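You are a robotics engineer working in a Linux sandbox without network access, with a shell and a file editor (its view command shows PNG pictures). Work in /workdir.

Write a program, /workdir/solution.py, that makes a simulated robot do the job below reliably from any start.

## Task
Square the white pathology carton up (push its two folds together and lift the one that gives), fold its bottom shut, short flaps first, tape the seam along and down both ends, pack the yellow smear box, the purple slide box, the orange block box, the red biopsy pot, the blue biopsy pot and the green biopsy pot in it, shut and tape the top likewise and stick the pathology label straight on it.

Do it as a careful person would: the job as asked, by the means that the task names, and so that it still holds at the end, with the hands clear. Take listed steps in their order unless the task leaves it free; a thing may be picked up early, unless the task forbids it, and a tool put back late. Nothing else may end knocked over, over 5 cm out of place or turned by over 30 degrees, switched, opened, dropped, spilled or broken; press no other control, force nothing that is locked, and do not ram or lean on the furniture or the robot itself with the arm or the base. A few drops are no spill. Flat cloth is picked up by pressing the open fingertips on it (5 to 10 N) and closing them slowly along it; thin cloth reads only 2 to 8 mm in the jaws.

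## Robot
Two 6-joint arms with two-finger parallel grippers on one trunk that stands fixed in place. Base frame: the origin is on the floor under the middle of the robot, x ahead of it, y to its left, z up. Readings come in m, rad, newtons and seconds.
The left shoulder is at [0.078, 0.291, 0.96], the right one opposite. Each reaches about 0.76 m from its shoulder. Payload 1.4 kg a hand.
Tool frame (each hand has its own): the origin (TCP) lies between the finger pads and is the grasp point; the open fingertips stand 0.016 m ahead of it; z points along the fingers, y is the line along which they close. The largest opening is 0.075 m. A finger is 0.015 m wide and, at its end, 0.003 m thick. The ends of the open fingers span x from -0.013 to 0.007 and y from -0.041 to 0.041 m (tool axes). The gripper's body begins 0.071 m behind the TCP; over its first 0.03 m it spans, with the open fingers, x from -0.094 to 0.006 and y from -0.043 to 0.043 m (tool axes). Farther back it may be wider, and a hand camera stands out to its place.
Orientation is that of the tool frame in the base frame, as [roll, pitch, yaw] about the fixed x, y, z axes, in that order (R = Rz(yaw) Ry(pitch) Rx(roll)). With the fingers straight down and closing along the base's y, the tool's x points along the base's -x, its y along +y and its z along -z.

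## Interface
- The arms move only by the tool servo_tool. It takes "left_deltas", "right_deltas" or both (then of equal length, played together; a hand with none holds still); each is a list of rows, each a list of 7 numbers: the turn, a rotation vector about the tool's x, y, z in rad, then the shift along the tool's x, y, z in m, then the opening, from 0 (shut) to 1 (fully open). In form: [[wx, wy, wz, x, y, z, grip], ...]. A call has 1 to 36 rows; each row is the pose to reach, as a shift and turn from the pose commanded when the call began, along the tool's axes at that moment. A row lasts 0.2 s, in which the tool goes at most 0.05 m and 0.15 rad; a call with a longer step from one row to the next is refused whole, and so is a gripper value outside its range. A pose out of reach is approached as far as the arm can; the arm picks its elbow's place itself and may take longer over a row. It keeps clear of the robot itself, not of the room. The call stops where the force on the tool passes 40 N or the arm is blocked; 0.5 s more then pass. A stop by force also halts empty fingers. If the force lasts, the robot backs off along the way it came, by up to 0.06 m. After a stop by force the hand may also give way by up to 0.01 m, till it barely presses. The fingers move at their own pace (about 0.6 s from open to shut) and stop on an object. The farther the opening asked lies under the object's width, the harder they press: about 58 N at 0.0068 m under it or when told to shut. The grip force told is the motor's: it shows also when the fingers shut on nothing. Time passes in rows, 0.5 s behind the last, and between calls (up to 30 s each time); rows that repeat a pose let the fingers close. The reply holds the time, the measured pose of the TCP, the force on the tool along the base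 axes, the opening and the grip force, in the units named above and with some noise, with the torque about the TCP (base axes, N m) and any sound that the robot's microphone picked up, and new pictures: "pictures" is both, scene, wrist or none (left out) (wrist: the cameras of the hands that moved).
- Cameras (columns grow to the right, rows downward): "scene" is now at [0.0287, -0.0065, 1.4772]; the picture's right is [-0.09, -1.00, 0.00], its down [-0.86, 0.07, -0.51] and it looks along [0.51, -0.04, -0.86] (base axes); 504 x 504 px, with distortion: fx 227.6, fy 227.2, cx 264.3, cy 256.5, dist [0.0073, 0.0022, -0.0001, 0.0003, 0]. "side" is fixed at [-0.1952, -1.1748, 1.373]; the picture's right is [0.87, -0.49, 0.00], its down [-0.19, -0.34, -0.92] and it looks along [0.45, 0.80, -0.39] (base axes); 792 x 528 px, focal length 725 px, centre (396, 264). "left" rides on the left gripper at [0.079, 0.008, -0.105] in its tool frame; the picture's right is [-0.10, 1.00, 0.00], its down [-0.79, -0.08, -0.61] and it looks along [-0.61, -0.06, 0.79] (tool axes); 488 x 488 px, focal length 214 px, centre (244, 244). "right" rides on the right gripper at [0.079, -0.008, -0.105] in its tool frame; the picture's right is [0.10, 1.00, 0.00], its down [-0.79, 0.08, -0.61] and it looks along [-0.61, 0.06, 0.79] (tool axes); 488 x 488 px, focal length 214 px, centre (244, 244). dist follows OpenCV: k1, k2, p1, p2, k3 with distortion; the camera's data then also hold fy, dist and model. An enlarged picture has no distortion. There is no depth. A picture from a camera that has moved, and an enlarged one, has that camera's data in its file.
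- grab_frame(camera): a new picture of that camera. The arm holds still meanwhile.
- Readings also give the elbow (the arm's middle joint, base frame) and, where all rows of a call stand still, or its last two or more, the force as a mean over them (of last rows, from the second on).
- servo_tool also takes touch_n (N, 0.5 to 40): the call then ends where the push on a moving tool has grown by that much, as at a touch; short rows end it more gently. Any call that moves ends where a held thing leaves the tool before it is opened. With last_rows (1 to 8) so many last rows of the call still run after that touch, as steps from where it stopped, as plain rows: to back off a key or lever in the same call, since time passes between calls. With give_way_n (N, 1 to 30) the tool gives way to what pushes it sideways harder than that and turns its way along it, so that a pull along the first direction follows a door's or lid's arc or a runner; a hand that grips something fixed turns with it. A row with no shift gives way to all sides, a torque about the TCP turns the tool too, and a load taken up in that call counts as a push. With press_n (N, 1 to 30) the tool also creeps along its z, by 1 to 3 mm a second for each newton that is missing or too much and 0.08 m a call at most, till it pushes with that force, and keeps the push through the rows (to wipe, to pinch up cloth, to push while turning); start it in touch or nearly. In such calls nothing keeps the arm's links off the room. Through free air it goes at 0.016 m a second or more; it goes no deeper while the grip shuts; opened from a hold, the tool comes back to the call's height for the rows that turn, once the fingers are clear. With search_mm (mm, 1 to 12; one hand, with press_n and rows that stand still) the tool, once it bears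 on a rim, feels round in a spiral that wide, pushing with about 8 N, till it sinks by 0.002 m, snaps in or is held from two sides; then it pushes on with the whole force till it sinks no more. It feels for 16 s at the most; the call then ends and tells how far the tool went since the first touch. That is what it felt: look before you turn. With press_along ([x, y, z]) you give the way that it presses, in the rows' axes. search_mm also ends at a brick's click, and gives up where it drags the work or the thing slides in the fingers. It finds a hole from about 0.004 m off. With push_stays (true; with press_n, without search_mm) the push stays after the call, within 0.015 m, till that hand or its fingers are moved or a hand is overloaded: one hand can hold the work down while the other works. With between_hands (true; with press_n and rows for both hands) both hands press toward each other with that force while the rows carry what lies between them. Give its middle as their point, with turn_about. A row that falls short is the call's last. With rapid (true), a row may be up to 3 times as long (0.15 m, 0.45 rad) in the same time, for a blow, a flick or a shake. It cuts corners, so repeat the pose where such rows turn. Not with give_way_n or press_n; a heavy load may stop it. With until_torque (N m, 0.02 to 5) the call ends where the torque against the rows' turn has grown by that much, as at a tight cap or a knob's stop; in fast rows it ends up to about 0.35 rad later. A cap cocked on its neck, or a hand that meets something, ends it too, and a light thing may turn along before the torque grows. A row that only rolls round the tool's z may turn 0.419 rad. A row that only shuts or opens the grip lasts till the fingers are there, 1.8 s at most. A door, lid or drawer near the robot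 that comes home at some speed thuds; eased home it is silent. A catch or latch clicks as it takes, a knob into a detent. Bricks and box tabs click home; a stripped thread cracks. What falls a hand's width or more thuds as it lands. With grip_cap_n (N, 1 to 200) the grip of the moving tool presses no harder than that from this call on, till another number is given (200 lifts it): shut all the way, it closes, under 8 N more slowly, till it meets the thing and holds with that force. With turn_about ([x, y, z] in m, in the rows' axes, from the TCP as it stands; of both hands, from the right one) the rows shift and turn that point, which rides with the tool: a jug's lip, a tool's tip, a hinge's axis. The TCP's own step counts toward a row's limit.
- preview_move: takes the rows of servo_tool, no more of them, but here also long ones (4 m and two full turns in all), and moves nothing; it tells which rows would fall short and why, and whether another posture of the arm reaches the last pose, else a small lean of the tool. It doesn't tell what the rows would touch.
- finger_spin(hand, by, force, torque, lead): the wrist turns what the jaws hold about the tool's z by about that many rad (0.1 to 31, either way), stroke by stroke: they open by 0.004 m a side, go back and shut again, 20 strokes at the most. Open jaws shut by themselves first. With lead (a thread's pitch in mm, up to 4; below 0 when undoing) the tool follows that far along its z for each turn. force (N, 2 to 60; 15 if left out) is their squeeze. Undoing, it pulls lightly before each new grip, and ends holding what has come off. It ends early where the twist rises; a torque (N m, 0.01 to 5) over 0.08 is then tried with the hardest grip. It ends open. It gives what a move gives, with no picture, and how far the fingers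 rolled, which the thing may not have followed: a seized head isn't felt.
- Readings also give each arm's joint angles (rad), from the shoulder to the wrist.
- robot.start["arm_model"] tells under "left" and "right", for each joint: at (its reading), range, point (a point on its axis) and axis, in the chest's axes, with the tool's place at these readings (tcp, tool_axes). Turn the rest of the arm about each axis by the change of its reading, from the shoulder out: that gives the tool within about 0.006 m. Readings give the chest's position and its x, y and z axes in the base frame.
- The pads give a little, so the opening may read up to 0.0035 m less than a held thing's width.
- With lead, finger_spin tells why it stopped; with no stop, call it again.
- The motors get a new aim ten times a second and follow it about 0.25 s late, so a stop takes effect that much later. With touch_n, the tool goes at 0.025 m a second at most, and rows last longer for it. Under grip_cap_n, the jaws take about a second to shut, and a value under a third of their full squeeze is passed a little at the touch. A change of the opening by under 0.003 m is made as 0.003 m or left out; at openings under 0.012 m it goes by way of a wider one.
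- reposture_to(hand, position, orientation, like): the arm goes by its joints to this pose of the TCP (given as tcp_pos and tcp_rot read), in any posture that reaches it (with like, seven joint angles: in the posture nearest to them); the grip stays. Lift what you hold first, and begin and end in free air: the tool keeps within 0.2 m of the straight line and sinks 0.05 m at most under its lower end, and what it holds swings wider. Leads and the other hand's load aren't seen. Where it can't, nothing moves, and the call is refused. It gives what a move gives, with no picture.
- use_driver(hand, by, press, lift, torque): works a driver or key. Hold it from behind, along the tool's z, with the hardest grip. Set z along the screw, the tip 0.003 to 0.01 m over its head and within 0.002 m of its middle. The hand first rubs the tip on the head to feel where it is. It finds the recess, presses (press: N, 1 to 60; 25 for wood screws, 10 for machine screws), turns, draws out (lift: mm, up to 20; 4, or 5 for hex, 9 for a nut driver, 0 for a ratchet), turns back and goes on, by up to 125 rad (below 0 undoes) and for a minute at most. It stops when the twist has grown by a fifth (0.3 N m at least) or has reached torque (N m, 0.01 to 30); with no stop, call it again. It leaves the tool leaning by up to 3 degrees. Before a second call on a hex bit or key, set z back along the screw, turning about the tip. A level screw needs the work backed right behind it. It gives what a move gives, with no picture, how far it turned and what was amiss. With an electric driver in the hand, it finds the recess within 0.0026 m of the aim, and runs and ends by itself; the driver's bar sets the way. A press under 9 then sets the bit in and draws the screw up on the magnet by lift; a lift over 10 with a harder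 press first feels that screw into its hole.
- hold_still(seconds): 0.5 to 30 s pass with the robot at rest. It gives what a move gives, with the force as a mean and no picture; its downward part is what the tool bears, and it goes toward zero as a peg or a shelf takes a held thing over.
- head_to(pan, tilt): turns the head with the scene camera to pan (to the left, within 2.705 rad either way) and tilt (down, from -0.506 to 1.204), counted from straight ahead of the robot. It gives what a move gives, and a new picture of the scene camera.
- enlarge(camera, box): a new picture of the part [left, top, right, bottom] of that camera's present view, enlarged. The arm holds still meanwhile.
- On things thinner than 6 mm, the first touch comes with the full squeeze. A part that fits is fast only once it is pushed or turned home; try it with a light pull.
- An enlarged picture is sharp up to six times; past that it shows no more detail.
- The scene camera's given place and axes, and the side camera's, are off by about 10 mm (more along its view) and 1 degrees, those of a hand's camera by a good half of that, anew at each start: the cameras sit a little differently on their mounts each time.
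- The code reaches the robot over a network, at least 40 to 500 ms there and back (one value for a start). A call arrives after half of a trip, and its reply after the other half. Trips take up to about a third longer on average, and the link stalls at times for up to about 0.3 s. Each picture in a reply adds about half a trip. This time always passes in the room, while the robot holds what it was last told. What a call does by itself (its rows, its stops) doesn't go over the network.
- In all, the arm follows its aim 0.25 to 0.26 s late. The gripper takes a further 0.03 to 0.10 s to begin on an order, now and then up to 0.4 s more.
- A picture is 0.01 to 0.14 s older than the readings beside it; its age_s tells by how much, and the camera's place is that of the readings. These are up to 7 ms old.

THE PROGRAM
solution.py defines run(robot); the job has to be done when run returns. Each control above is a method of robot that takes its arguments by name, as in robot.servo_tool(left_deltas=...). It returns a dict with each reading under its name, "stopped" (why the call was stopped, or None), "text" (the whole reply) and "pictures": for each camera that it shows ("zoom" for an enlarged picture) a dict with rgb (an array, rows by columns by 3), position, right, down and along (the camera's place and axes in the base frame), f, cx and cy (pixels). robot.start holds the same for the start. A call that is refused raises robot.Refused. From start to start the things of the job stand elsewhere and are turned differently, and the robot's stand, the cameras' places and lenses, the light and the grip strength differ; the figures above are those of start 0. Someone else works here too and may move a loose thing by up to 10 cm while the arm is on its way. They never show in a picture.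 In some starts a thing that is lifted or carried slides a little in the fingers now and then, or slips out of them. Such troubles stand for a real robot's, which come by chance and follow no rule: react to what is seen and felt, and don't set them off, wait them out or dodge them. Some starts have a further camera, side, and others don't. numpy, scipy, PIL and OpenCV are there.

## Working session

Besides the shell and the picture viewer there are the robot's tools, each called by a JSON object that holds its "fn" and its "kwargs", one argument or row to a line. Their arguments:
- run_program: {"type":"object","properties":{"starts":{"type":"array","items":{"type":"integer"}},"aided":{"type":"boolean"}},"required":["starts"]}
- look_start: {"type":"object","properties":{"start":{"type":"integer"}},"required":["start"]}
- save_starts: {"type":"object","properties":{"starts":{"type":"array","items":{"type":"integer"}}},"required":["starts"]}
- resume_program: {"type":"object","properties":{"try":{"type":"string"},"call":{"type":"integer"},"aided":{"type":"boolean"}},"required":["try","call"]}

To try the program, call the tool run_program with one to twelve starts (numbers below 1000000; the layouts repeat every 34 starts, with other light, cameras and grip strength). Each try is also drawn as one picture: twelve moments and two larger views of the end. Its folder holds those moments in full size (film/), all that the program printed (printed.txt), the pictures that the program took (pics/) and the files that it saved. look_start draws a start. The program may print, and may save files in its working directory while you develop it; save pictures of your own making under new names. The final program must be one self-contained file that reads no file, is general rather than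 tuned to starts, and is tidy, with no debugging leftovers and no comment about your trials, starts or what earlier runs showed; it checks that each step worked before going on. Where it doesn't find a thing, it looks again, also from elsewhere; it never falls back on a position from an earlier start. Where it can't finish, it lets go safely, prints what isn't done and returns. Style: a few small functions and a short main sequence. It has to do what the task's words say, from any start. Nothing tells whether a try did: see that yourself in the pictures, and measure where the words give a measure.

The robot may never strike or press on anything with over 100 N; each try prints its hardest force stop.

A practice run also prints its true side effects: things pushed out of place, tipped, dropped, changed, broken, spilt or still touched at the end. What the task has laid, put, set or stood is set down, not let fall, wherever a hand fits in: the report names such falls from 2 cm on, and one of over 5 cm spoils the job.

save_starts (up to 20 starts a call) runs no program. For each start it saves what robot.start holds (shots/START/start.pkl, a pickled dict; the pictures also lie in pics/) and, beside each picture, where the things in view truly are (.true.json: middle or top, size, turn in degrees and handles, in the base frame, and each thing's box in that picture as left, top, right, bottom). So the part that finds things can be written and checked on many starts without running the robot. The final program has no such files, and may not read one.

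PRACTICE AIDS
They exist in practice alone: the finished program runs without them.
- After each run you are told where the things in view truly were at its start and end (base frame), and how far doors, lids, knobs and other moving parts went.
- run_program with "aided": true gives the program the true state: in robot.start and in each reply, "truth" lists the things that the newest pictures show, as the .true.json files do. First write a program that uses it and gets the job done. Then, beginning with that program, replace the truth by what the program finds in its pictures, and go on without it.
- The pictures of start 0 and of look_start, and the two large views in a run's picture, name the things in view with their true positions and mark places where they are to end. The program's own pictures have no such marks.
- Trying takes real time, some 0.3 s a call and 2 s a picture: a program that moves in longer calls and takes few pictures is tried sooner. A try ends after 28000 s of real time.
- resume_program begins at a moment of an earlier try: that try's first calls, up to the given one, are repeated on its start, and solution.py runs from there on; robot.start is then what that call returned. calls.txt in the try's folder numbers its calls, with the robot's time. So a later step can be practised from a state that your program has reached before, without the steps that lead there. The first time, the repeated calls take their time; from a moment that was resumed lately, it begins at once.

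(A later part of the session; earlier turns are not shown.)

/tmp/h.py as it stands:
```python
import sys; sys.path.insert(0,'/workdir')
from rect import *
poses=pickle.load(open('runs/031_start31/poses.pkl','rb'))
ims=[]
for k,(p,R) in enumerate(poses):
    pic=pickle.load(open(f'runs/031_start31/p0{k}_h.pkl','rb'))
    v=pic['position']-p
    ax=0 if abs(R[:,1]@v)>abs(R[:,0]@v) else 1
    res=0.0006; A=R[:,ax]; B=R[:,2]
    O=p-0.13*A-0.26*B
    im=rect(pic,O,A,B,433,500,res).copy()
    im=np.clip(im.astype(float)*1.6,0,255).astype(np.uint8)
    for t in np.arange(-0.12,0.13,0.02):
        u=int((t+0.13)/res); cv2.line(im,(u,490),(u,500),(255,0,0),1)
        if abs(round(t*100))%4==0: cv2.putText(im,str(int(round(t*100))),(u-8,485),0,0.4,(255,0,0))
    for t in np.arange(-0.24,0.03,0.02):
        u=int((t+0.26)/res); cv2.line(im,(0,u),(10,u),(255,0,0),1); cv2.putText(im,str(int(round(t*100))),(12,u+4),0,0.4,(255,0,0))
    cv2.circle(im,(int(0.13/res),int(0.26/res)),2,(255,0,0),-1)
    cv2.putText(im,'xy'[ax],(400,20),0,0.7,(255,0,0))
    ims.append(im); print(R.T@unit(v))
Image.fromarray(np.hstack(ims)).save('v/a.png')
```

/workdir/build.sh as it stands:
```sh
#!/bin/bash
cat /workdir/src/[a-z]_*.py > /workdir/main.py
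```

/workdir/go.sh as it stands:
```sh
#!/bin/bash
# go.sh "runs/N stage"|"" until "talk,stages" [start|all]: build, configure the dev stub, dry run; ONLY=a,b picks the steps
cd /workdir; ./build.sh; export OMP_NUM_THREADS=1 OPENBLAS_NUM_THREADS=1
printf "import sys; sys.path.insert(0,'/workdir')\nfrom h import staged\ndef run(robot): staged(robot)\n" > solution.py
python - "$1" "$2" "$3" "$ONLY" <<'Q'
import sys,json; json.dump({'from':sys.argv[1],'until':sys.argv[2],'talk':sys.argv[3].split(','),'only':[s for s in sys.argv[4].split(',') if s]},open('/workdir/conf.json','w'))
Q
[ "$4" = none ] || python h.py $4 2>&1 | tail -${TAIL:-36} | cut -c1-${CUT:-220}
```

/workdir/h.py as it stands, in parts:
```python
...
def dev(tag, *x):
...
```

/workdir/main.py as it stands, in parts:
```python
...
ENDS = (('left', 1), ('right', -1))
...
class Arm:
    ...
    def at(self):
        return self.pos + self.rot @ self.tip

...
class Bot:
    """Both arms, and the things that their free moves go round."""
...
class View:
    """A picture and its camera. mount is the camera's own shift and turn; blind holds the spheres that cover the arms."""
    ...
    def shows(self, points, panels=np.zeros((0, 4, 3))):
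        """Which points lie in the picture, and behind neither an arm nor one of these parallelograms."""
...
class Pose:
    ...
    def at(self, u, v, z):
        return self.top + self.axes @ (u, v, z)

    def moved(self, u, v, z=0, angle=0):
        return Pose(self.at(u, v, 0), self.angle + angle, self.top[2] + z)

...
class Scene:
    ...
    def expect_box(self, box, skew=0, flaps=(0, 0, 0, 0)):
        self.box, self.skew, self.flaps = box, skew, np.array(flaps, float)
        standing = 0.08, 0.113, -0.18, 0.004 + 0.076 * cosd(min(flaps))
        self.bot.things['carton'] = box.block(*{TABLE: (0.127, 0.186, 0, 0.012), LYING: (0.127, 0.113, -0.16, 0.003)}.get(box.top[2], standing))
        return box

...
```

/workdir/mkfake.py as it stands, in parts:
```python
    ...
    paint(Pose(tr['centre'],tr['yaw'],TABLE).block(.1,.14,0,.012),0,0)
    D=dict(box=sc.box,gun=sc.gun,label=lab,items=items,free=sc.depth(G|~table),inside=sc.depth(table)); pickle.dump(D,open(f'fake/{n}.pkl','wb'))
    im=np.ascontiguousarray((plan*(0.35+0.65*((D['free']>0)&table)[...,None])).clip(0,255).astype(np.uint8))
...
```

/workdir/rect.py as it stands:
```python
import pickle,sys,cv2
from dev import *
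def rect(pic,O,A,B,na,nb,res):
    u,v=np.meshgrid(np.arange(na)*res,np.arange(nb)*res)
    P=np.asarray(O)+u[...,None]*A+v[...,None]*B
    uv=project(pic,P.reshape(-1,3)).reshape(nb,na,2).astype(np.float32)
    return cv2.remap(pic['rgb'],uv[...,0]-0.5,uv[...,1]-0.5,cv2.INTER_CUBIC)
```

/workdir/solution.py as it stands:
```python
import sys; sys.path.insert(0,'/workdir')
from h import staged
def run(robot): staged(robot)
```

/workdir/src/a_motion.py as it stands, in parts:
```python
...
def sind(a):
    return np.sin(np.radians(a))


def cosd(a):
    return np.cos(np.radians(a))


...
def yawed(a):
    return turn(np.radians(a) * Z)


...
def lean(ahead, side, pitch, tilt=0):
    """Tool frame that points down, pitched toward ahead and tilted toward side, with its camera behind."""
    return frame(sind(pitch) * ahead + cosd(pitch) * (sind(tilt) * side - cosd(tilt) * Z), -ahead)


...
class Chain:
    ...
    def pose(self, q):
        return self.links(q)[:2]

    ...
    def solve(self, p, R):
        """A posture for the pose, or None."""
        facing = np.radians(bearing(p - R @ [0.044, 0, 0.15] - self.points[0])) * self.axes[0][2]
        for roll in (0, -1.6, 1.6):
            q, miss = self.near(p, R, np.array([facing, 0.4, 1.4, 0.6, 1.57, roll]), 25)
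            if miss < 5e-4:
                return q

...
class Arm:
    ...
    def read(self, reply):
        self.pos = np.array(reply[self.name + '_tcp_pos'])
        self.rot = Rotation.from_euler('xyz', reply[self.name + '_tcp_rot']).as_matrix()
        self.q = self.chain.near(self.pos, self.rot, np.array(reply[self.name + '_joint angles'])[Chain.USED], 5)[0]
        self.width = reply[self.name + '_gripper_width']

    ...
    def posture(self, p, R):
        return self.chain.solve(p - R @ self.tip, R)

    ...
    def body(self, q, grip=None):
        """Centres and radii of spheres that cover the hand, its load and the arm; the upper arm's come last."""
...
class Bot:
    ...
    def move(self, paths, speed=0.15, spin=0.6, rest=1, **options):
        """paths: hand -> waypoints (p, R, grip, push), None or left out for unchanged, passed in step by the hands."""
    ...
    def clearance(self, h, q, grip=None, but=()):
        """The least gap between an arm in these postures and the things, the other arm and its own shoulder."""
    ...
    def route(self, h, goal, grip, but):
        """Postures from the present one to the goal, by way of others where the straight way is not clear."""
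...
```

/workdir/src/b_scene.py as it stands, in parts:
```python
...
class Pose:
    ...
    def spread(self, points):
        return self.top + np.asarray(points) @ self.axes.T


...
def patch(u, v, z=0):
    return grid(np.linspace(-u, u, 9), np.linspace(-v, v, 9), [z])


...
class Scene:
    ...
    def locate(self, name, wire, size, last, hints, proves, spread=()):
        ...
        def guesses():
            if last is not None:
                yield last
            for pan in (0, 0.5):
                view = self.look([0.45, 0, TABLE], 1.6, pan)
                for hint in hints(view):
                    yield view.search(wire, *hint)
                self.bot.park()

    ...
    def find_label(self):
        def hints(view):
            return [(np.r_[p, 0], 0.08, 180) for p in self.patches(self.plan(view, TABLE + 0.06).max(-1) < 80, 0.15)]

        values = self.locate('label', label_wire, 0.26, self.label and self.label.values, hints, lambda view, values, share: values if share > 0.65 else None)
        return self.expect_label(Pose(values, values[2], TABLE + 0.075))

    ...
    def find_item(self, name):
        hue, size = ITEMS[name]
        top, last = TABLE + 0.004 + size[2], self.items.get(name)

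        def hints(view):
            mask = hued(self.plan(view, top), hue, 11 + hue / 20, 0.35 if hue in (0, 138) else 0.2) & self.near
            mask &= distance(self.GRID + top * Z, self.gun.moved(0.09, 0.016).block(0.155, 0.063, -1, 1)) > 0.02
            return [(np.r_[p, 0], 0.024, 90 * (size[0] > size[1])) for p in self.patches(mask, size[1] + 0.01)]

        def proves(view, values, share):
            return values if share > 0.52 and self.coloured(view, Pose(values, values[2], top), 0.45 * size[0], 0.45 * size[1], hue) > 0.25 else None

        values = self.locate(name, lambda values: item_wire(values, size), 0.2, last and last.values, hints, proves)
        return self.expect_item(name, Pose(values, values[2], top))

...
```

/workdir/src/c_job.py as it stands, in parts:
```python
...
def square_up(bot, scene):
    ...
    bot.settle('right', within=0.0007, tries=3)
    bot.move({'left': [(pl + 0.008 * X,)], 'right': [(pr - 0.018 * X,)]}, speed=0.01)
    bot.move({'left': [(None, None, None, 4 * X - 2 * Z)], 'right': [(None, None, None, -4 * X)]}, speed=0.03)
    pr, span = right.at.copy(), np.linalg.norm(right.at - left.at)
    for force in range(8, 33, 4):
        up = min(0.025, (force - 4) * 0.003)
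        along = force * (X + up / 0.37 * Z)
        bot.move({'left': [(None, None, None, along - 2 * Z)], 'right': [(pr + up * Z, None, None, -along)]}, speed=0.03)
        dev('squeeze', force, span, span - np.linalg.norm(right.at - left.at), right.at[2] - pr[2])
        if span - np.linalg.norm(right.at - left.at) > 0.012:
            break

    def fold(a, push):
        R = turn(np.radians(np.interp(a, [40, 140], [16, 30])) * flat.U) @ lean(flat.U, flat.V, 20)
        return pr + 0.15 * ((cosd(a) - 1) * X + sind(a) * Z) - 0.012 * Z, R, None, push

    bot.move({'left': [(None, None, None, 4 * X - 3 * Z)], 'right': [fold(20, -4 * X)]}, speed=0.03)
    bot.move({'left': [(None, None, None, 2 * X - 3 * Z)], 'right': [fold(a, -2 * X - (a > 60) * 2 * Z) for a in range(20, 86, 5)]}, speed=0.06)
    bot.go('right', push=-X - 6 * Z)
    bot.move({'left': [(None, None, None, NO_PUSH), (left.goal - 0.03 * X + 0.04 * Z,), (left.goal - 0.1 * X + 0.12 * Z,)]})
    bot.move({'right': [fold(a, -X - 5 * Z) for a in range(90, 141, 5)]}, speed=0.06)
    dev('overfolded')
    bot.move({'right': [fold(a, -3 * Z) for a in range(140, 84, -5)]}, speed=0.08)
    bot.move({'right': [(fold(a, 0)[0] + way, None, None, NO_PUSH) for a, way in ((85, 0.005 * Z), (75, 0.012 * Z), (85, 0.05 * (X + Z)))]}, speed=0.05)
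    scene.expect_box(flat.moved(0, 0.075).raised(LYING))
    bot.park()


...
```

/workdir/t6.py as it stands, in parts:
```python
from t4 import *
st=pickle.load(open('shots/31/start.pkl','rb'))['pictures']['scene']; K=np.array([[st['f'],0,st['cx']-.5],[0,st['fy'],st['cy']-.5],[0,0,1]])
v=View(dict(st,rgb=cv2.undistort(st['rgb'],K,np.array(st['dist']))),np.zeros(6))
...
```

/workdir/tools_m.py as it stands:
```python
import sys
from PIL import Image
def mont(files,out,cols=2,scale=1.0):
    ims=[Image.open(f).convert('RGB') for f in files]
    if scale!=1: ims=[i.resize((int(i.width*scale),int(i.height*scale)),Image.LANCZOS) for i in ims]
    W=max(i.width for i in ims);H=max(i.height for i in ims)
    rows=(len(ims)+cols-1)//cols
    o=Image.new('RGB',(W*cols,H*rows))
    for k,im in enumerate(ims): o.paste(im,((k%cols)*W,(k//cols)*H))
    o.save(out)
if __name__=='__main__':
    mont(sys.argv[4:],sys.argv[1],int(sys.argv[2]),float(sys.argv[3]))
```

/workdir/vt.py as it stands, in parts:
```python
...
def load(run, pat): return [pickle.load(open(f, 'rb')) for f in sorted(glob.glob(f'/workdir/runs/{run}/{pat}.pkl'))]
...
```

```bash
cd /workdir; ./go.sh "" tape "survey,slide,square,stand,shorts,shift,longs,tape" none; echo ok
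```

```text
ok
```

{"fn": "run_program", "kwargs": {
  "starts": [31],
  "aided": true
}}

```text
start 31: the program ran to its end; ended at 49 s after 34 calls; force stops 0; side effects: none; picture: runs/079_start31/film.png
truly, at the start (base frame, m): white pathology carton middle [0.418, -0.034, 0.742], turned -77.0 degrees; yellow smear box middle [0.347, 0.215, 0.755], turned 24.0 degrees; white pathology carton inside top [0.375, -0.044, 0.818], turned -77.0 degrees; purple slide box middle [0.283, 0.373, 0.759], turned 25.0 degrees; orange block box middle [0.315, 0.294, 0.761], turned 18.0 degrees; red biopsy pot middle [0.371, 0.408, 0.765], turned 22.0 degrees; blue biopsy pot middle [0.403, 0.33, 0.765], turned 22.0 degrees; green biopsy pot middle [0.435, 0.251, 0.765], turned 22.0 degrees; pathology label middle [0.34, -0.571, 0.815], turned -72.0 degrees; specimen tray middle [0.352, 0.309, 0.746], turned 22.0 degrees; white pathology carton left bottom flap middle [0.328, -0.019, 0.748], turned to 0.0 degrees (shut 90.0, open 0.0); white pathology carton front bottom flap middle [0.332, -0.054, 0.742], turned to 0.0 degrees (shut 90.0, open 0.0); white pathology carton left wall middle [0.41, 0.0, 0.748], turned to 2.0 degrees (shut 90.0, open 0.0); white pathology carton back bottom flap middle [0.366, -0.2, 0.751], turned to 0.0 degrees (shut 90.0, open 0.0); white pathology carton back wall middle [0.453, -0.18, 0.751], turned to 178.0 degrees (shut 90.0, open 0.0); white pathology carton left top flap middle [0.493, 0.02, 0.748], turned to 0.0 degrees (shut 90.0, open 0.0)
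truly, at the end (base frame, m): white pathology carton middle [0.418, -0.034, 0.742], turned -77.0 degrees; yellow smear box middle [0.347, 0.215, 0.755], turned 24.0 degrees; white pathology carton inside top [0.375, -0.044, 0.818], turned -77.0 degrees; purple slide box middle [0.283, 0.373, 0.759], turned 25.0 degrees; orange block box middle [0.315, 0.294, 0.761], turned 18.0 degrees; red biopsy pot middle [0.371, 0.408, 0.765], turned 22.0 degrees; blue biopsy pot middle [0.403, 0.33, 0.765], turned 22.0 degrees; green biopsy pot middle [0.435, 0.251, 0.765], turned 22.0 degrees; pathology label middle [0.34, -0.571, 0.815], turned -72.0 degrees; label feeder middle [0.365, -0.564, 0.777], turned -72.0 degrees; red tape gun middle [0.381, -0.381, 0.769], turned -8.0 degrees; specimen tray middle [0.352, 0.309, 0.746], turned 22.0 degrees; pink patient top middle [0.607, -0.603, 0.784], its own corners (two of the hem, then the upper outer ends) [[0.616, -0.697, 0.744], [0.588, -0.593, 0.742], [0.736, -0.684, 0.752], [0.548, -0.672, 0.741]], the middle of its top edge [0.64, -0.493, 0.744], 12% lying open; sponge middle [0.64, 0.62, 0.82]
truly, parts that move: white pathology carton left bottom flap turns from 90 (shut) to 0 (open) degrees: 0 at the start, 0 to 0 on the way, 0 at the end; white pathology carton front bottom flap turns from 90 (shut) to 0 (open) degrees: 0 at the start, 0 to 0 on the way, 0 at the end; white pathology carton left wall turns from 90 (shut) to 0 (open) degrees: 2 at the start, 2 to 2 on the way, 2 at the end; white pathology carton back bottom flap turns from 90 (shut) to 0 (open) degrees: 0 at the start, 0 to 0 on the way, 0 at the end; white pathology carton back wall turns from 90 (shut) to 0 (open) degrees: 178 at the start, 178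 to 178 on the way, 178 at the end; white pathology carton left top flap turns from 90 (shut) to 0 (open) degrees: 0 at the start, 0 to 0 on the way, 0 at the end; white pathology carton front top flap turns from 90 (shut) to 0 (open) degrees: 0 at the start, 0 to 0 on the way, 0 at the end; disinfectant spray trigger turns from 0 (shut) to 22 (open) degrees: -0 at the start, -0 to -0 on the way, -0 at the end
   fit 0 flat car 0.83/149 [435 -107 14] 
   fit 1 tape gun 0.94/148 [284 -383 -8] 
   fit 2 label 0.67/129 [338 -569 19] 
   fit 3 label 0.31/125 [884 -721 95] 
   fit 4 label 0.49/97 [332 -593 105] 
   fit 5 label 0.48/95 [332 -594 105] 
   fit 6 label 0.52/127 [536 -591 108] 
   fit 7 label 0.23/122 [932 -604 121] 
FAIL survey survey:1249 survey:849 find_lab:805 locate:738 the label is not seen call 34
```

```bash
cd /workdir; python tools_m.py v/a.png 2 1 runs/079_start31/p002*.png runs/079_start31/p004*.png
```

```text
(no output)
```

View /workdir/v/a.png

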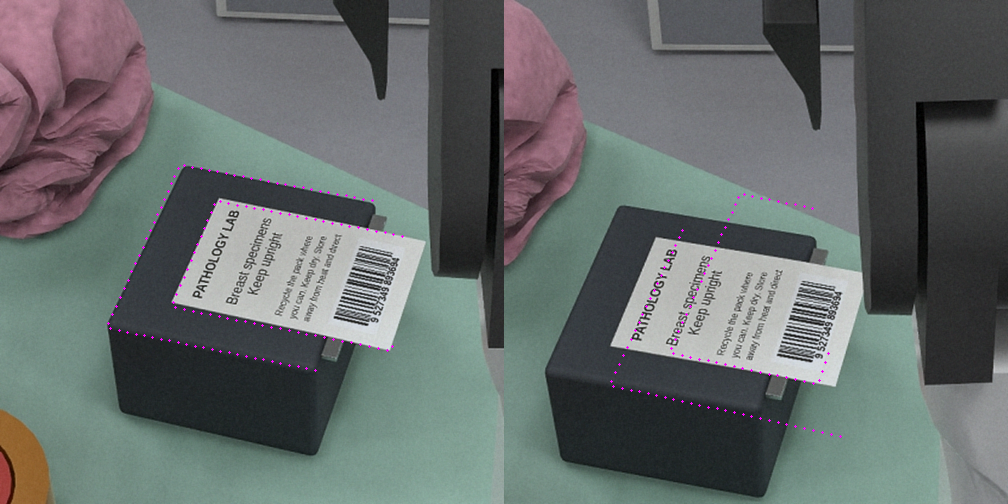

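```bash
cd /workdir; sed -i "s/label_wire, 0.26,/label_wire, 0.42,/; s/item_wire(values, size), 0.2,/item_wire(values, size), 0.36,/; s/for pan in (0, 0.5):/for pan in (0, -0.5, 0.5):/" src/b_scene.py; ./build.sh; cat > t7.py <<'P'
from h import *
import glob
d=pickle.load(open(glob.glob('runs/079_start31/p002*.pkl')[0],'rb')); start=pickle.load(open('shots/31/start.pkl','rb'))
for az,rad,z,pitch in((55,.33,1.0,15),(70,.3,1.0,15),(80,.28,1.0,10),(70,.22,1.0,0)):
    bot=Bot(type('R',(),{'start':start})); B=[]
    for hh,s in ENDS:
        a=bot.arm[hh]; o=yawed(az*s); q=a.chain.solve(np.r_[a.chain.points[0,:2],z]+rad*o[:,0],lean(o[:,0],o[:,1],pitch)); B.append(np.column_stack(a.body(q))+[0,0,0,.01])
    v=View(dict(d['pic'],f=10,fy=10,cx=250,cy=250),np.zeros(6),np.vstack(B)); out=[]
    for n in range(34):
        D=pickle.load(open(f'fake/{n}.pkl','rb'))
        for k,P in [('lab',D['label'].spread(patch(.057,.038))),('gun',D['gun'].spread(patch(.06,.01)))]+[(k[:3],p.spread(patch(.02,.02))) for k,p in D['items'].items()]:
            s=v.shows(P).mean()
            if s<0.9: out.append(f'{n}{k}{s:.1f}')
    print(az,rad,q.round(2),*out)
P
python t7.py
```

```text
55 0.33 [-0.96  0.15  1.57  1.16  1.57 -0.  ]
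70 0.3 [-1.22  0.03  1.7   1.15  1.57 -0.  ]
80 0.28 [-1.4   0.04  1.69  1.24  1.57 -0.  ]
70 0.22 [-1.22 -0.03  1.77  1.4   1.57 -0.  ]
```

{"fn": "run_program", "kwargs": {
  "starts": [31],
  "aided": true
}}

```text
start 31: the program ran to its end; ended at 190 s after 119 calls; force stops 0; side effects: none; picture: runs/080_start31/film.png
truly, at the start (base frame, m): white pathology carton middle [0.418, -0.034, 0.742], turned -77.0 degrees; yellow smear box middle [0.347, 0.215, 0.755], turned 24.0 degrees; white pathology carton inside top [0.375, -0.044, 0.818], turned -77.0 degrees; purple slide box middle [0.283, 0.373, 0.759], turned 25.0 degrees; orange block box middle [0.315, 0.294, 0.761], turned 18.0 degrees; red biopsy pot middle [0.371, 0.408, 0.765], turned 22.0 degrees; blue biopsy pot middle [0.403, 0.33, 0.765], turned 22.0 degrees; green biopsy pot middle [0.435, 0.251, 0.765], turned 22.0 degrees; pathology label middle [0.34, -0.571, 0.815], turned -72.0 degrees; specimen tray middle [0.352, 0.309, 0.746], turned 22.0 degrees; white pathology carton left bottom flap middle [0.328, -0.019, 0.748], turned to 0.0 degrees (shut 90.0, open 0.0); white pathology carton front bottom flap middle [0.332, -0.054, 0.742], turned to 0.0 degrees (shut 90.0, open 0.0); white pathology carton left wall middle [0.41, 0.0, 0.748], turned to 2.0 degrees (shut 90.0, open 0.0); white pathology carton back bottom flap middle [0.366, -0.2, 0.751], turned to 0.0 degrees (shut 90.0, open 0.0); white pathology carton back wall middle [0.453, -0.18, 0.751], turned to 178.0 degrees (shut 90.0, open 0.0); white pathology carton left top flap middle [0.493, 0.02, 0.748], turned to 0.0 degrees (shut 90.0, open 0.0)
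truly, at the end (base frame, m): white pathology carton middle [0.404, 0.134, 0.768], turned -71.0 degrees; yellow smear box middle [0.347, 0.215, 0.755], turned 24.0 degrees; white pathology carton inside top [0.368, 0.102, 0.842], turned -71.0 degrees; purple slide box middle [0.283, 0.373, 0.759], turned 25.0 degrees; orange block box middle [0.315, 0.294, 0.761], turned 18.0 degrees; red biopsy pot middle [0.371, 0.408, 0.765], turned 22.0 degrees; blue biopsy pot middle [0.403, 0.33, 0.765], turned 22.0 degrees; green biopsy pot middle [0.435, 0.251, 0.765], turned 22.0 degrees; pathology label middle [0.34, -0.571, 0.815], turned -72.0 degrees; label feeder middle [0.365, -0.564, 0.777], turned -72.0 degrees; red tape gun middle [0.381, -0.381, 0.769], turned -8.0 degrees; specimen tray middle [0.352, 0.309, 0.746], turned 22.0 degrees; disinfectant spray trigger middle [0.63, 0.73, 0.979], turned to -0.0 degrees (shut 0.0, open 22.0); pink patient top middle [0.607, -0.603, 0.784], its own corners (two of the hem, then the upper outer ends) [[0.616, -0.697, 0.744], [0.588, -0.593, 0.742], [0.736, -0.684, 0.752], [0.548, -0.672, 0.741]], the middle of its top edge [0.64, -0.493, 0.744], 12% lying open; sponge middle [0.64, 0.62, 0.82]; white pathology carton left wall middle [0.389, 0.18, 0.844], turned to 52.0 degrees (shut 90.0, open 0.0)
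truly, parts that move: white pathology carton left bottom flap turns from 90 (shut) to 0 (open) degrees: 0 at the start, 0 to 0 on the way, 0 at the end; white pathology carton front bottom flap turns from 90 (shut) to 0 (open) degrees: 0 at the start, 0 to 0 on the way, 0 at the end; white pathology carton left wall turns from 90 (shut) to 0 (open) degrees: 2 at the start, 2 to 125.5 on the way, 52 at the end; white pathology carton back bottom flap turns from 90 (shut) to 0 (open) degrees: 0 at the start, 0 to 0 on the way, 0 at the end; white pathology carton back wall turns from 90 (shut) to 0 (open) degrees: 178 at the start, 54.5 to 178 on the way, 128 at the end; white pathology carton left top flap turns from 90 (shut) to 0 (open) degrees: 0 at the start, 0 to 0 on the way, 0 at the end; white pathology carton front top flap turns from 90 (shut) to 0 (open) degrees: 0 at the start, 0 to 0.6 on the way, 0.6 at the end; disinfectant spray trigger turns from 0 (shut) to 22 (open) degrees: -0 at the start, -0 to -0 on the way, -0 at the end
   fit 0 flat car 0.85/149 [435 -107 14] 
   fit 1 tape gun 0.94/148 [284 -383 -8] 
   fit 2 label 0.95/80 [338 -569 19] 
   fit 3 yellow s 1.00/101 [346 216 24] 
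   fit 4 purple s 0.94/108 [282 373 26] 
   fit 5 orange b 1.00/103 [314 295 19] 
   fit 6 red biop 1.00/46 [369 409 6] 
   fit 7 blue bio 1.00/46 [401 330 3] 
   fit 8 green bi 1.00/46 [434 251 -6] 
== survey 46
   fit 9 flat car 0.85/149 [435 -107 13] 
   fit 10 flat car 0.86/149 [435 -107 14] 
   fit 11 flat car 0.95/98 [435 -107 14] 
   fit 12 flat car 0.99/92 [467 -69 17] 
== slide 64
   fit 13 flat car 0.98/92 [467 -69 17] 
   fit 14 flat car 0.84/141 [468 -70 17] 
   15 squeeze 8 0.361 0.003 0.007  bbf=0 btf=0 bw=178 lbf=0 ltf=0 lw=2 rtf=-0 [0.443, 0.015, 0.744] -75.0 1 l[-5 4 1] r[-6 1 -5]
   16 squeeze 12 0.361 0.006 0.02  bbf=0 btf=0 bw=178 lbf=0 ltf=0 lw=2 rtf=-0 [0.444, 0.011, 0.747] -75.0 3 l[0 0 2] r[-7 -1 -4]
   17 squeeze 16 0.361 0.009 0.023  bbf=0 btf=0 bw=178 lbf=0 ltf=0 lw=2 rtf=-0 [0.445, 0.011, 0.749] -75.0 4 l[1 -1 3] r[-7 1 -2]
   18 squeeze 20 0.361 0.012 0.024  bbf=-0 btf=0 bw=169 lbf=-0 ltf=-0 lw=11 rtf=-0 [0.444, 0.01, 0.742] -75.0 0 l[2 -2 4] r[-7 3 -1]
   19 squeeze 24 0.361 0.016 0.025  bbf=-0 btf=0 bw=168 lbf=-0 ltf=-0 lw=12 rtf=-0 [0.445, 0.01, 0.742] -75.0 0 l[2 -4 4] r[-8 5 0]
   20 overfolded  bbf=0 bw=54 lbf=0 ltf=0 lw=126 rbf=-0 rw=126 [0.404, 0.131, 0.793] -72.0 28 l[-12 17 -18] r[-8 30 44]
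== square 105
   fit 21 carton2 0.46/363 [442 18 19 -2 6 -3 8 20] lw=52
   fit 22 carton2 0.46/362 [441 18 19 -2 3 -2 10 39] lw=52
   fit 23 carton2 0.44/353 [443 18 20 -2 3 2 7 35] lw=52
   fit 24 carton2 0.43/365 [443 19 19 -2 3 -3 7 39] lw=52
FAIL stand stand_up:962 approach:868 find_box:770 locate:738 the carton is not seen call 119
```

```bash
cd /workdir/runs/080_start31; python ../../tools_m.py ../../v/a.png 3 0.7 p011*.png p012*.png p014*.png p019*.png p020*.png p021*.png
```

```text
(no output)
```

View /workdir/v/a.png

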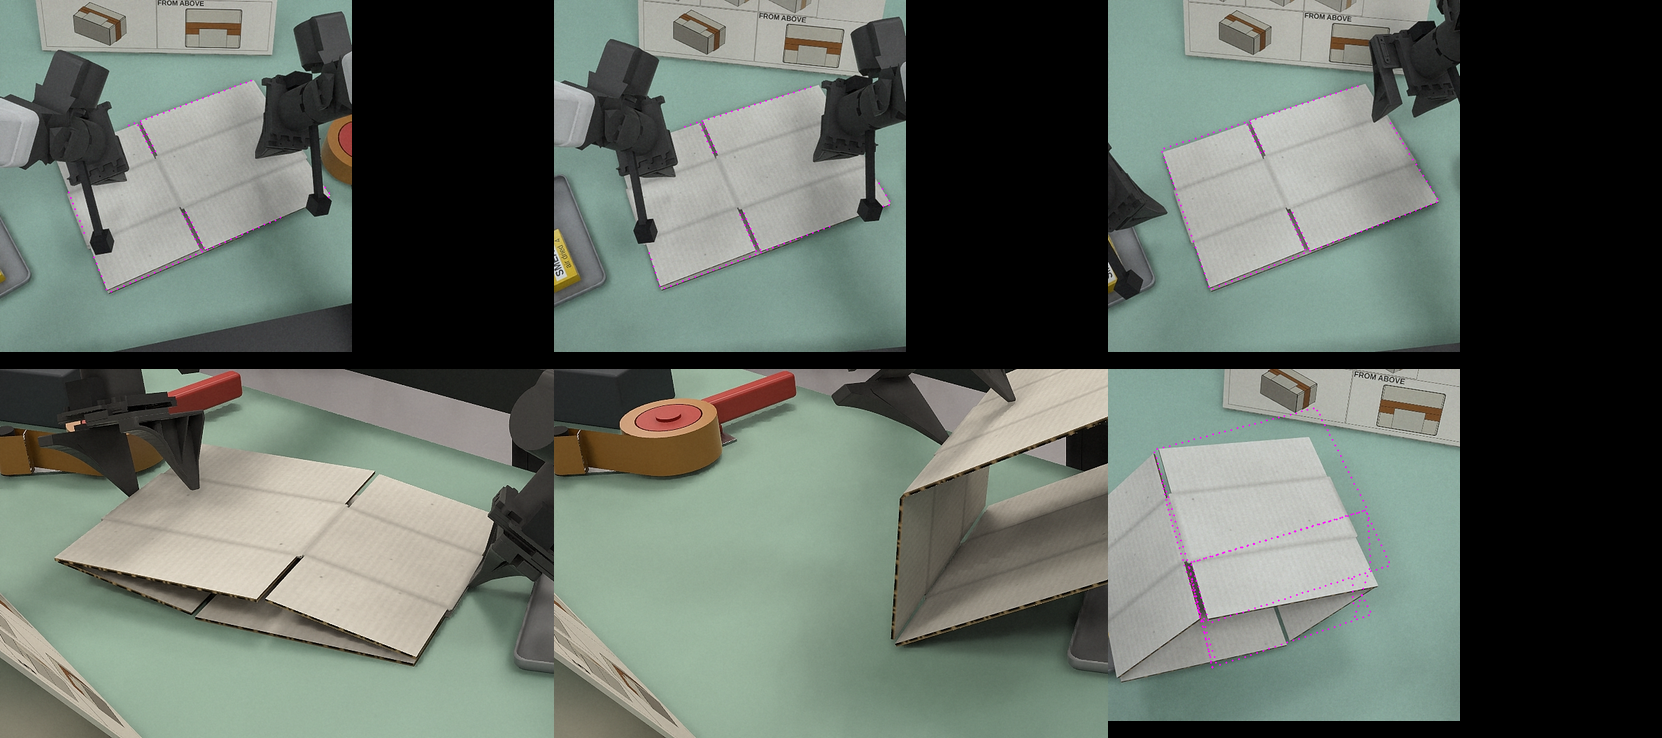

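```bash
cd /workdir; python - <<'P'
f='/workdir/src/c_job.py'; s=open(f).read()
i=s.index("    def fold(a, push):"); j=s.index("    scene.expect_box(flat.moved(0, 0.075)")
s=s[:i]+'''    def fold(a, along, down):
        return pr + 0.15 * ((cosd(a) - 1) * X + sind(a) * Z) - 0.012 * Z, None, None, -along * X - down * Z

    bot.move({'left': [(None, None, None, 4 * X - 3 * Z)], 'right': [fold(20, 4, 0)]}, speed=0.03)
    bot.move({'left': [(None, None, None, 2 * X - 3 * Z)], 'right': [fold(a, 2, max(0, a - 55) / 5) for a in range(20, 96, 5)]}, speed=0.06)
    bot.go('right', *fold(98, 0.5, 10))
    dev('square')
    bot.move({'left': [(None, None, None, NO_PUSH), (left.goal - 0.03 * X + 0.03 * Z,), (left.goal - 0.17 * X + 0.13 * Z,)]})
    bot.move({'right': [fold(a, 0, 10) for a in range(100, 121, 5)]}, speed=0.06)
    dev('120')
    bot.move({'right': [fold(a, 0, 8) for a in range(125, 141, 5)]}, speed=0.06)
    dev('overfolded')
    bot.move({'right': [fold(a, 0, 2) for a in range(140, 84, -5)]}, speed=0.08)
    dev('back')
    bot.move({'right': [(fold(a, 0, 0)[0] + way, None, None, NO_PUSH) for a, way in ((85, 0.005 * Z), (75, 0.012 * Z), (85, 0.05 * (X + Z)))]}, speed=0.05)
    dev('left')
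'''+s[j:]
s=s.replace("        dev('squeeze', force,","        dev('say', 'squeeze', force,")
open(f,'w').write(s)
P
./go.sh "runs/080_start31 slide" tape "square,stand,shorts,shift,longs,tape" 31
```

```text
== square lgap=0.019@square_u:913 lslack=0.645@square_u:911 rgap=0.033@square_u:913 rslack=0.525@square_u:942 0.3s
== stand rgap=0.076@stand_up:967 rslack=0.083@stand_up:974 0.5s
== shorts lgap=0.036@fold_sho:1021 lslack=0.405@plough:1004 rgap=0.036@fold_sho:1021 rslack=0.303@fold_sho:1023 0.4s
== gunturn rest=[30 -39 55]@0.059 rgap=0.041@take_gun:1137 rslack=0.782@lay_gun:1151 0.4s
== shift lgap=0.123@pinch_fl:1039 lslack=0.619@pinch_fl:1040 0.1s
== longs lgap=0.023@fold_lon:1068 lslack=0.486@leave_fl:1046 rgap=0.055@fold_lon:1067 rslack=0.345@fold_lon:1070 0.2s
== tape rgap=0.007@roll_alo:1191 rslack=0.259@take_gun:1137 lgap=0.021@tape:1226 lslack=0.871@tape:1245 0.6s
```

{"fn": "resume_program", "kwargs": {
  "try": "runs/080_start31",
  "call": 64,
  "aided": true
}}

```text
start 31: the program crashed; ended at 474 s after 202 calls; force stops 0; side effects: lab gun is still touched; picture: runs/081_start31/film.png
truly, at the start (base frame, m): white pathology carton middle [0.418, -0.034, 0.742], turned -77.0 degrees; yellow smear box middle [0.347, 0.215, 0.755], turned 24.0 degrees; white pathology carton inside top [0.375, -0.044, 0.818], turned -77.0 degrees; purple slide box middle [0.283, 0.373, 0.759], turned 25.0 degrees; orange block box middle [0.315, 0.294, 0.761], turned 18.0 degrees; red biopsy pot middle [0.371, 0.408, 0.765], turned 22.0 degrees; blue biopsy pot middle [0.403, 0.33, 0.765], turned 22.0 degrees; green biopsy pot middle [0.435, 0.251, 0.765], turned 22.0 degrees; pathology label middle [0.34, -0.571, 0.815], turned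 -72.0 degrees; specimen tray middle [0.352, 0.309, 0.746], turned 22.0 degrees; white pathology carton left bottom flap middle [0.328, -0.019, 0.748], turned to 0.0 degrees (shut 90.0, open 0.0); white pathology carton front bottom flap middle [0.332, -0.054, 0.742], turned to 0.0 degrees (shut 90.0, open 0.0); white pathology carton left wall middle [0.41, 0.0, 0.748], turned to 2.0 degrees (shut 90.0, open 0.0); white pathology carton back bottom flap middle [0.366, -0.2, 0.751], turned to 0.0 degrees (shut 90.0, open 0.0); white pathology carton back wall middle [0.453, -0.18, 0.751], turned to 178.0 degrees (shut 90.0, open 0.0); white pathology carton left top flap middle [0.493, 0.02, 0.748], turned to 0.0 degrees (shut 90.0, open 0.0)
truly, at the end (base frame, m): white pathology carton middle [0.45, -0.1, 0.866], turned -36.0 degrees; yellow smear box middle [0.347, 0.215, 0.755], turned 24.0 degrees; white pathology carton inside top [0.495, -0.038, 0.911], turned -36.0 degrees; purple slide box middle [0.283, 0.373, 0.759], turned 25.0 degrees; orange block box middle [0.315, 0.294, 0.761], turned 18.0 degrees; red biopsy pot middle [0.371, 0.408, 0.765], turned 22.0 degrees; blue biopsy pot middle [0.403, 0.33, 0.765], turned 22.0 degrees; green biopsy pot middle [0.435, 0.251, 0.765], turned 22.0 degrees; pathology label middle [0.34, -0.571, 0.815], turned -72.0 degrees; red tape gun middle [0.342, -0.309, 0.801], turned 52.0 degrees; label feeder middle [0.365, -0.564, 0.777], turned -72.0 degrees; white pathology carton front top flap middle [0.45, -0.099, 0.778], turned to 0.7 degrees (shut 90.0, open 0.0); white pathology carton front bottom flap middle [0.464, -0.08, 0.947], turned to 39.4 degrees (shut 90.0, open 0.0); white pathology carton right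 top flap middle [0.587, -0.105, 0.782], turned to 0.0 degrees (shut 90.0, open 0.0); pink patient top middle [0.607, -0.603, 0.784], its own corners (two of the hem, then the upper outer ends) [[0.616, -0.697, 0.744], [0.588, -0.593, 0.742], [0.736, -0.684, 0.752], [0.548, -0.672, 0.741]], the middle of its top edge [0.64, -0.493, 0.744], 12% lying open; white pathology carton right bottom flap middle [0.556, -0.082, 0.915], turned to 86.8 degrees (shut 90.0, open 0.0)
truly, parts that move: white pathology carton left bottom flap turns from 90 (shut) to 0 (open) degrees: 0 at the start, 0 to 149.1 on the way, 87.1 at the end; white pathology carton front bottom flap turns from 90 (shut) to 0 (open) degrees: 0 at the start, -3.6 to 45.8 on the way, 39.4 at the end; white pathology carton left wall turns from 90 (shut) to 0 (open) degrees: 2 at the start, 2 to 101.9 on the way, 88.9 at the end; white pathology carton back bottom flap turns from 90 (shut) to 0 (open) degrees: 0 at the start, -14.5 to 44.9 on the way, 35.7 at the end; white pathology carton back wall turns from 90 (shut) to 0 (open) degrees: 178 at the start, 45 to 178 on the way, 91.1 at the end; white pathology carton left top flap turns from 90 (shut) to 0 (open) degrees: 0 at the start, 0 to 0 on the way, -0 at the end; white pathology carton front top flap turns from 90 (shut) to 0 (open) degrees: 0 at the start, 0 to 1.1 on the way, 0.7 at the end; white pathology carton back top flap turns from 90 (shut) to 0 (open) degrees: 0 at the start, 0 to 0 on the way, 0 at the end
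 85 4 78] bbf=0 bw=92 fbf=0 lbf=82 ltf=-0 lw=88
== shift 209
   fit 23 carton2 0.92/413 [492 -28 55 -3 -2 82 2 78] bbf=-1 bw=93 fbf=0 lbf=82 ltf=-0 lw=87
   fit 24 carton2 0.91/404 [492 -28 54 -2 -2 81 4 78] bbf=-1 bw=93 fbf=0 lbf=82 ltf=-0 lw=87
   fit 25 carton2 0.85/324 [492 -35 53 0 37 81 1 86] bbf=39 bw=92 fbf=-0 lbf=84 ltf=-0 lw=88
   fit 26 carton2 0.81/273 [490 -35 53 0 36 78 3 85] bbf=39 bw=92 fbf=-0 lbf=84 ltf=-0 lw=88
== longs 247
   fit 27 tape gun 0.85/150 [297 -390 53] 
   fit 28 tape gun 0.91/121 [295 -388 53] 
   fit 29 carton2 0.83/320 [493 -37 54 1 34 82 40 94] bbf=36 fbf=39 lbf=87 ltf=-0 lw=89
   NOTE 262 tape ["left hand out of reach, approached as far as the arm can: row 5 (row 5: the arm can't take that pose from this posture; short by 0.033 m and 0.14 rad)"]
   fit 30 carton2 0.82/382 [494 -38 54 0 34 86 40 96] fbf=39 ftf=1 rbf=87 rtf=0
Traceback (most recent call last):
  File "solution.py", line 3, in run
    def run(robot): staged(robot)
                    ~~~~~~^^^^^^^
  File "/workdir/h.py", line 123, in staged
    try: f(bot, scene)
         ~^^^^^^^^^^^^
  File "/workdir/main.py", line 1203, in tape
    hold_shut(bot, scene)
    ~~~~~~~~~^^^^^^^^^^^^
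  File "/workdir/main.py", line 1078, in hold_shut
    box = approach(bot, scene.find_box, lambda box: {'left': (box.at(0, 0.06, 0.085), lean(-box.V, box.U, 38), 1)})
  File "/workdir/main.py", line 873, in approach
    bot.settle(*poses(thing), tries=3)
    ~~~~~~~~~~^^^^^^^^^^^^^^^^^^^^^^^^
  File "/workdir/main.py", line 301, in settle
    self.play({h: [self.arm[h].learn()] * 2 for h in off})
    ~~~~~~~~~^^^^^^^^^^^^^^^^^^^^^^^^^^^^^^^^^^^^^^^^^^^^^
  File "/workdir/main.py", line 260, in play
    reply = self.call('servo_tool', rapid=True, **{h + '_deltas': d[:n].tolist() for h, d in deltas.items()}, **options)
  File "/workdir/h.py", line 26, in call
    reply = Bot.call(self, name, **kw); self.n += 1; self.upd(reply)
  File "/workdir/main.py", line 241, in call
    reply = getattr(self.robot, name)(**arguments)
Refused: row 1 steps farther than a row can; nothing moved
```

```bash
cd /workdir/runs/081_start31; head -32 printed.txt | cut -c1-190; python ../../tools_m.py ../../v/a.png 3 0.9 p028*.png p029*.png p030*.png; tail -8 calls.txt | cut -c1-200
```

```text
   fit 0 flat car 0.99/92 [467 -69 17] 
   fit 1 flat car 0.86/141 [468 -70 17] 
   squeeze 8 0.36164539075424723 0.003815140614847612 0.012172428820813042
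   squeeze 12 0.36164539075424723 0.008110218061117502 0.024936138402577024
   squeeze 16 0.36164539075424723 0.01099872410917846 0.02849618682615751
   squeeze 20 0.36164539075424723 0.014250823477932884 0.03076389421143122
   2 square  bbf=0 btf=0 bw=78 lbf=0 ltf=0 lw=102 rw=102 [0.445, 0.008, 0.743] -74.0 1 l[-2 0 0] r[1 0 6]
   3 120  bbf=0 btf=0 bw=45 fbf=0 rbf=-0 rw=135 [0.45, -0.012, 0.742] -73.0 0 r[-14 -3 -13]
   4 overfolded  bbf=0 btf=0 bw=45 fbf=0 rbf=-0 rw=135 [0.453, -0.001, 0.742] -74.0 0 l[2 -2 2] r[0 -26 20]
   5 back  bbf=0 btf=0 bw=88 rbf=-0 rtf=-0 rw=92 [0.459, 0.006, 0.742] -73.0 0 l[2 -2 2] r[1 1 9]
   6 left  bbf=0 btf=0 bw=94 rbf=-0 rtf=-0 rw=86 [0.459, 0.006, 0.742] -73.0 0 l[3 -1 3]
== square 103
   fit 7 carton2 0.85/405 [464 -3 17 -5 0 -1 -3 -1] 
   fit 8 carton2 0.88/330 [465 -4 17 -5 1 -2 -3 -1] bbf=0 bw=94 fbf=0 lbf=0 lw=86 rbf=-0 rw=86
   9 carried  bbf=-1 bw=94 fbf=0 lbf=0 lw=86 rbf=-0 rw=86 [0.298, -0.029, 0.888] -71.0 70
== stand 122
   fit 10 carton2 0.91/450 [405 -4 20 0 0 3 2 -1] 
   fit 11 carton2 0.93/407 [405 -4 20 -1 0 2 2 1] bw=92 fbf=0 lbf=0 ltf=-0 lw=88 rbf=-0 rw=88
   12 ploughed  bbf=0 fbf=0 lbf=0 ltf=-0 lw=90 rbf=96 rw=90 [0.328, -0.022, 0.866] -72.0 90 l[-3 -1 0] r[-4 -14 -4]
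   fit 13 carton2 0.92/389 [398 4 18 1 -1 2 2 48] bbf=0 fbf=0 lbf=0 ltf=-0 lw=90 rbf=50 rw=90
   fit 14 carton2 0.87/316 [399 3 18 1 0 0 2 49] bw=90 fbf=0 lbf=0 lw=90 rbf=50 rtf=0 rw=90
   15 ploughed  bbf=0 fbf=0 lbf=85 lw=88 rbf=50 rtf=0 rw=88 [0.328, -0.023, 0.866] -71.0 90 l[-5 4 1] r[-2 -2 -4]
   fit 16 carton2 0.90/334 [399 0 19 -2 0 43 3 49] bbf=0 fbf=0 lbf=44 lw=88 rbf=50 rtf=0 rw=88
   fit 17 carton2 0.87/311 [399 0 19 -2 0 43 4 49] bbf=0 bw=92 fbf=0 lbf=44 lw=88 rbf=50 rw=88
   18 overfolded  bw=92 lbf=149 ltf=-0 lw=88 rbf=144 rtf=0 rw=88 [0.328, -0.023, 0.866] -71.0 90 l[-4 10 -5] r[-4 -14 -7]
== shorts 178
== gunturn 193    fit 21 carton2 0.90/350 [399 1 19 -3 0 83 4 78] 
   fit 22 carton2 0.89/351 [399 1 19 -2 0 85 4 78] bbf=0 bw=92 fbf=0 lbf=82 ltf=-0 lw=88
== shift 209
   fit 23 carton2 0.92/413 [492 -28 55 -3 -2 82 2 78] bbf=-1 bw=93 fbf=0 lbf=82 ltf=-0 lw=87
   fit 24 carton2 0.91/404 [492 -28 54 -2 -2 81 4 78] bbf=-1 bw=93 fbf=0 lbf=82 ltf=-0 lw=87
   fit 25 carton2 0.85/324 [492 -35 53 0 37 81 1 86] bbf=39 bw=92 fbf=-0 lbf=84 ltf=-0 lw=88
258 461.6 s servo_tool
259 463.3 s head_to
260 463.7 s enlarge
261 467.7 s servo_tool
262 469.7 s servo_tool
263 471.0 s head_to
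264 471.5 s enlarge
265 473.7 s servo_tool
```

View /workdir/v/a.png

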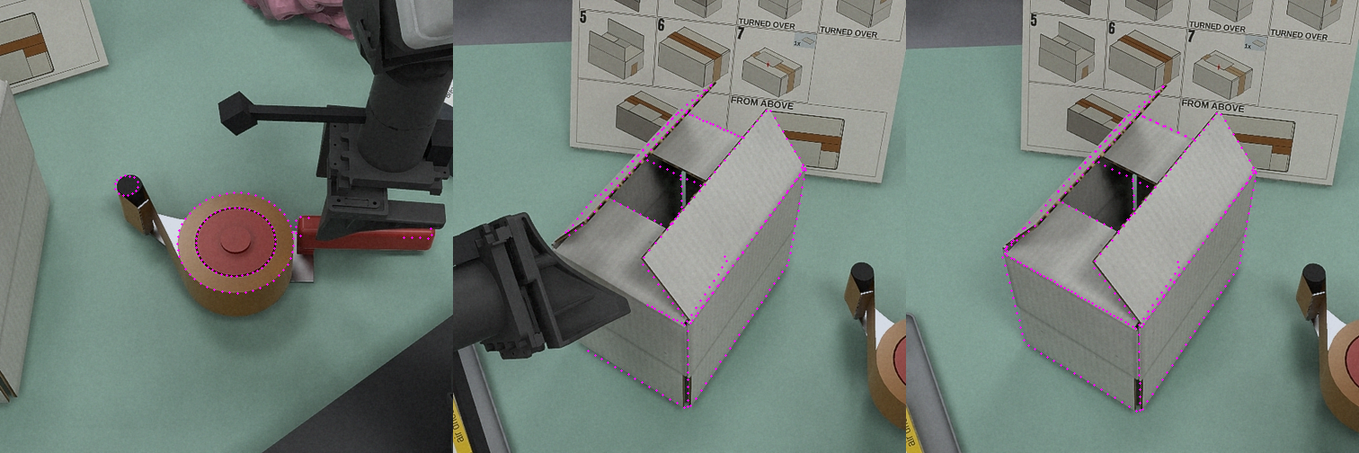

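```bash
cd /workdir; cat > t8.py <<'P'
from h import *
bot,scene=pickle.load(open('runs/081_start31/ck_longs.pkl','rb')); a=bot.arm['left']; box=scene.box
print(a.chain.low,a.chain.high); print(a.wanted,a.q)
g=a.posture(box.at(0,0.06,0.085),lean(-box.V,box.U,38)); print(g)
print(bot.clearance('left',np.array([a.wanted,g]),1), bot.things['carton'][2])
w=bot.route('left',g,1,()); print(w[::max(1,len(w)//10)]); print(a.chain.pose(w[::max(1,len(w)//10)])[0])
P
python t8.py
```

```text
[-2.583 -1.536  0.035 -1.536  0.035 -2.059] [3.019 2.059 3.054 1.536 3.107 2.059]
[ 0.485 -0.107  2.569 -0.552  1.117  0.681] [ 0.489 -0.107  2.561 -0.563  1.113  0.684]
[0.669 0.341 1.39  0.748 1.586 0.02 ]
[0.021 0.014] [0.08  0.113 0.123]
[[ 0.463 -0.147  2.571 -0.542  1.087  0.643]
 [ 0.268 -0.504  2.592 -0.452  0.822  0.296]
 [ 0.072 -0.861  2.612 -0.363  0.557 -0.05 ]
 [-0.123 -1.218  2.633 -0.273  0.292 -0.396]
 [-0.227 -1.456  2.529 -0.123  0.186 -0.647]
 [-0.148 -1.456  2.177  0.15   0.4   -0.709]
 [-0.035 -1.296  1.929  0.341  0.613 -0.675]
 [ 0.119 -0.937  1.811  0.43   0.827 -0.523]
 [ 0.274 -0.577  1.692  0.519  1.04  -0.37 ]
 [ 0.428 -0.218  1.574  0.609  1.254 -0.218]
 [ 0.583  0.141  1.456  0.698  1.467 -0.065]]
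[[0.351 0.042 0.978]
 [0.335 0.097 1.068]
 [0.29  0.143 1.133]
 [0.225 0.165 1.169]
 [0.165 0.162 1.207]
 [0.103 0.163 1.295]
 [0.105 0.181 1.344]
 [0.218 0.184 1.339]
 [0.322 0.153 1.288]
 [0.397 0.099 1.199]
 [0.431 0.038 1.083]]
```

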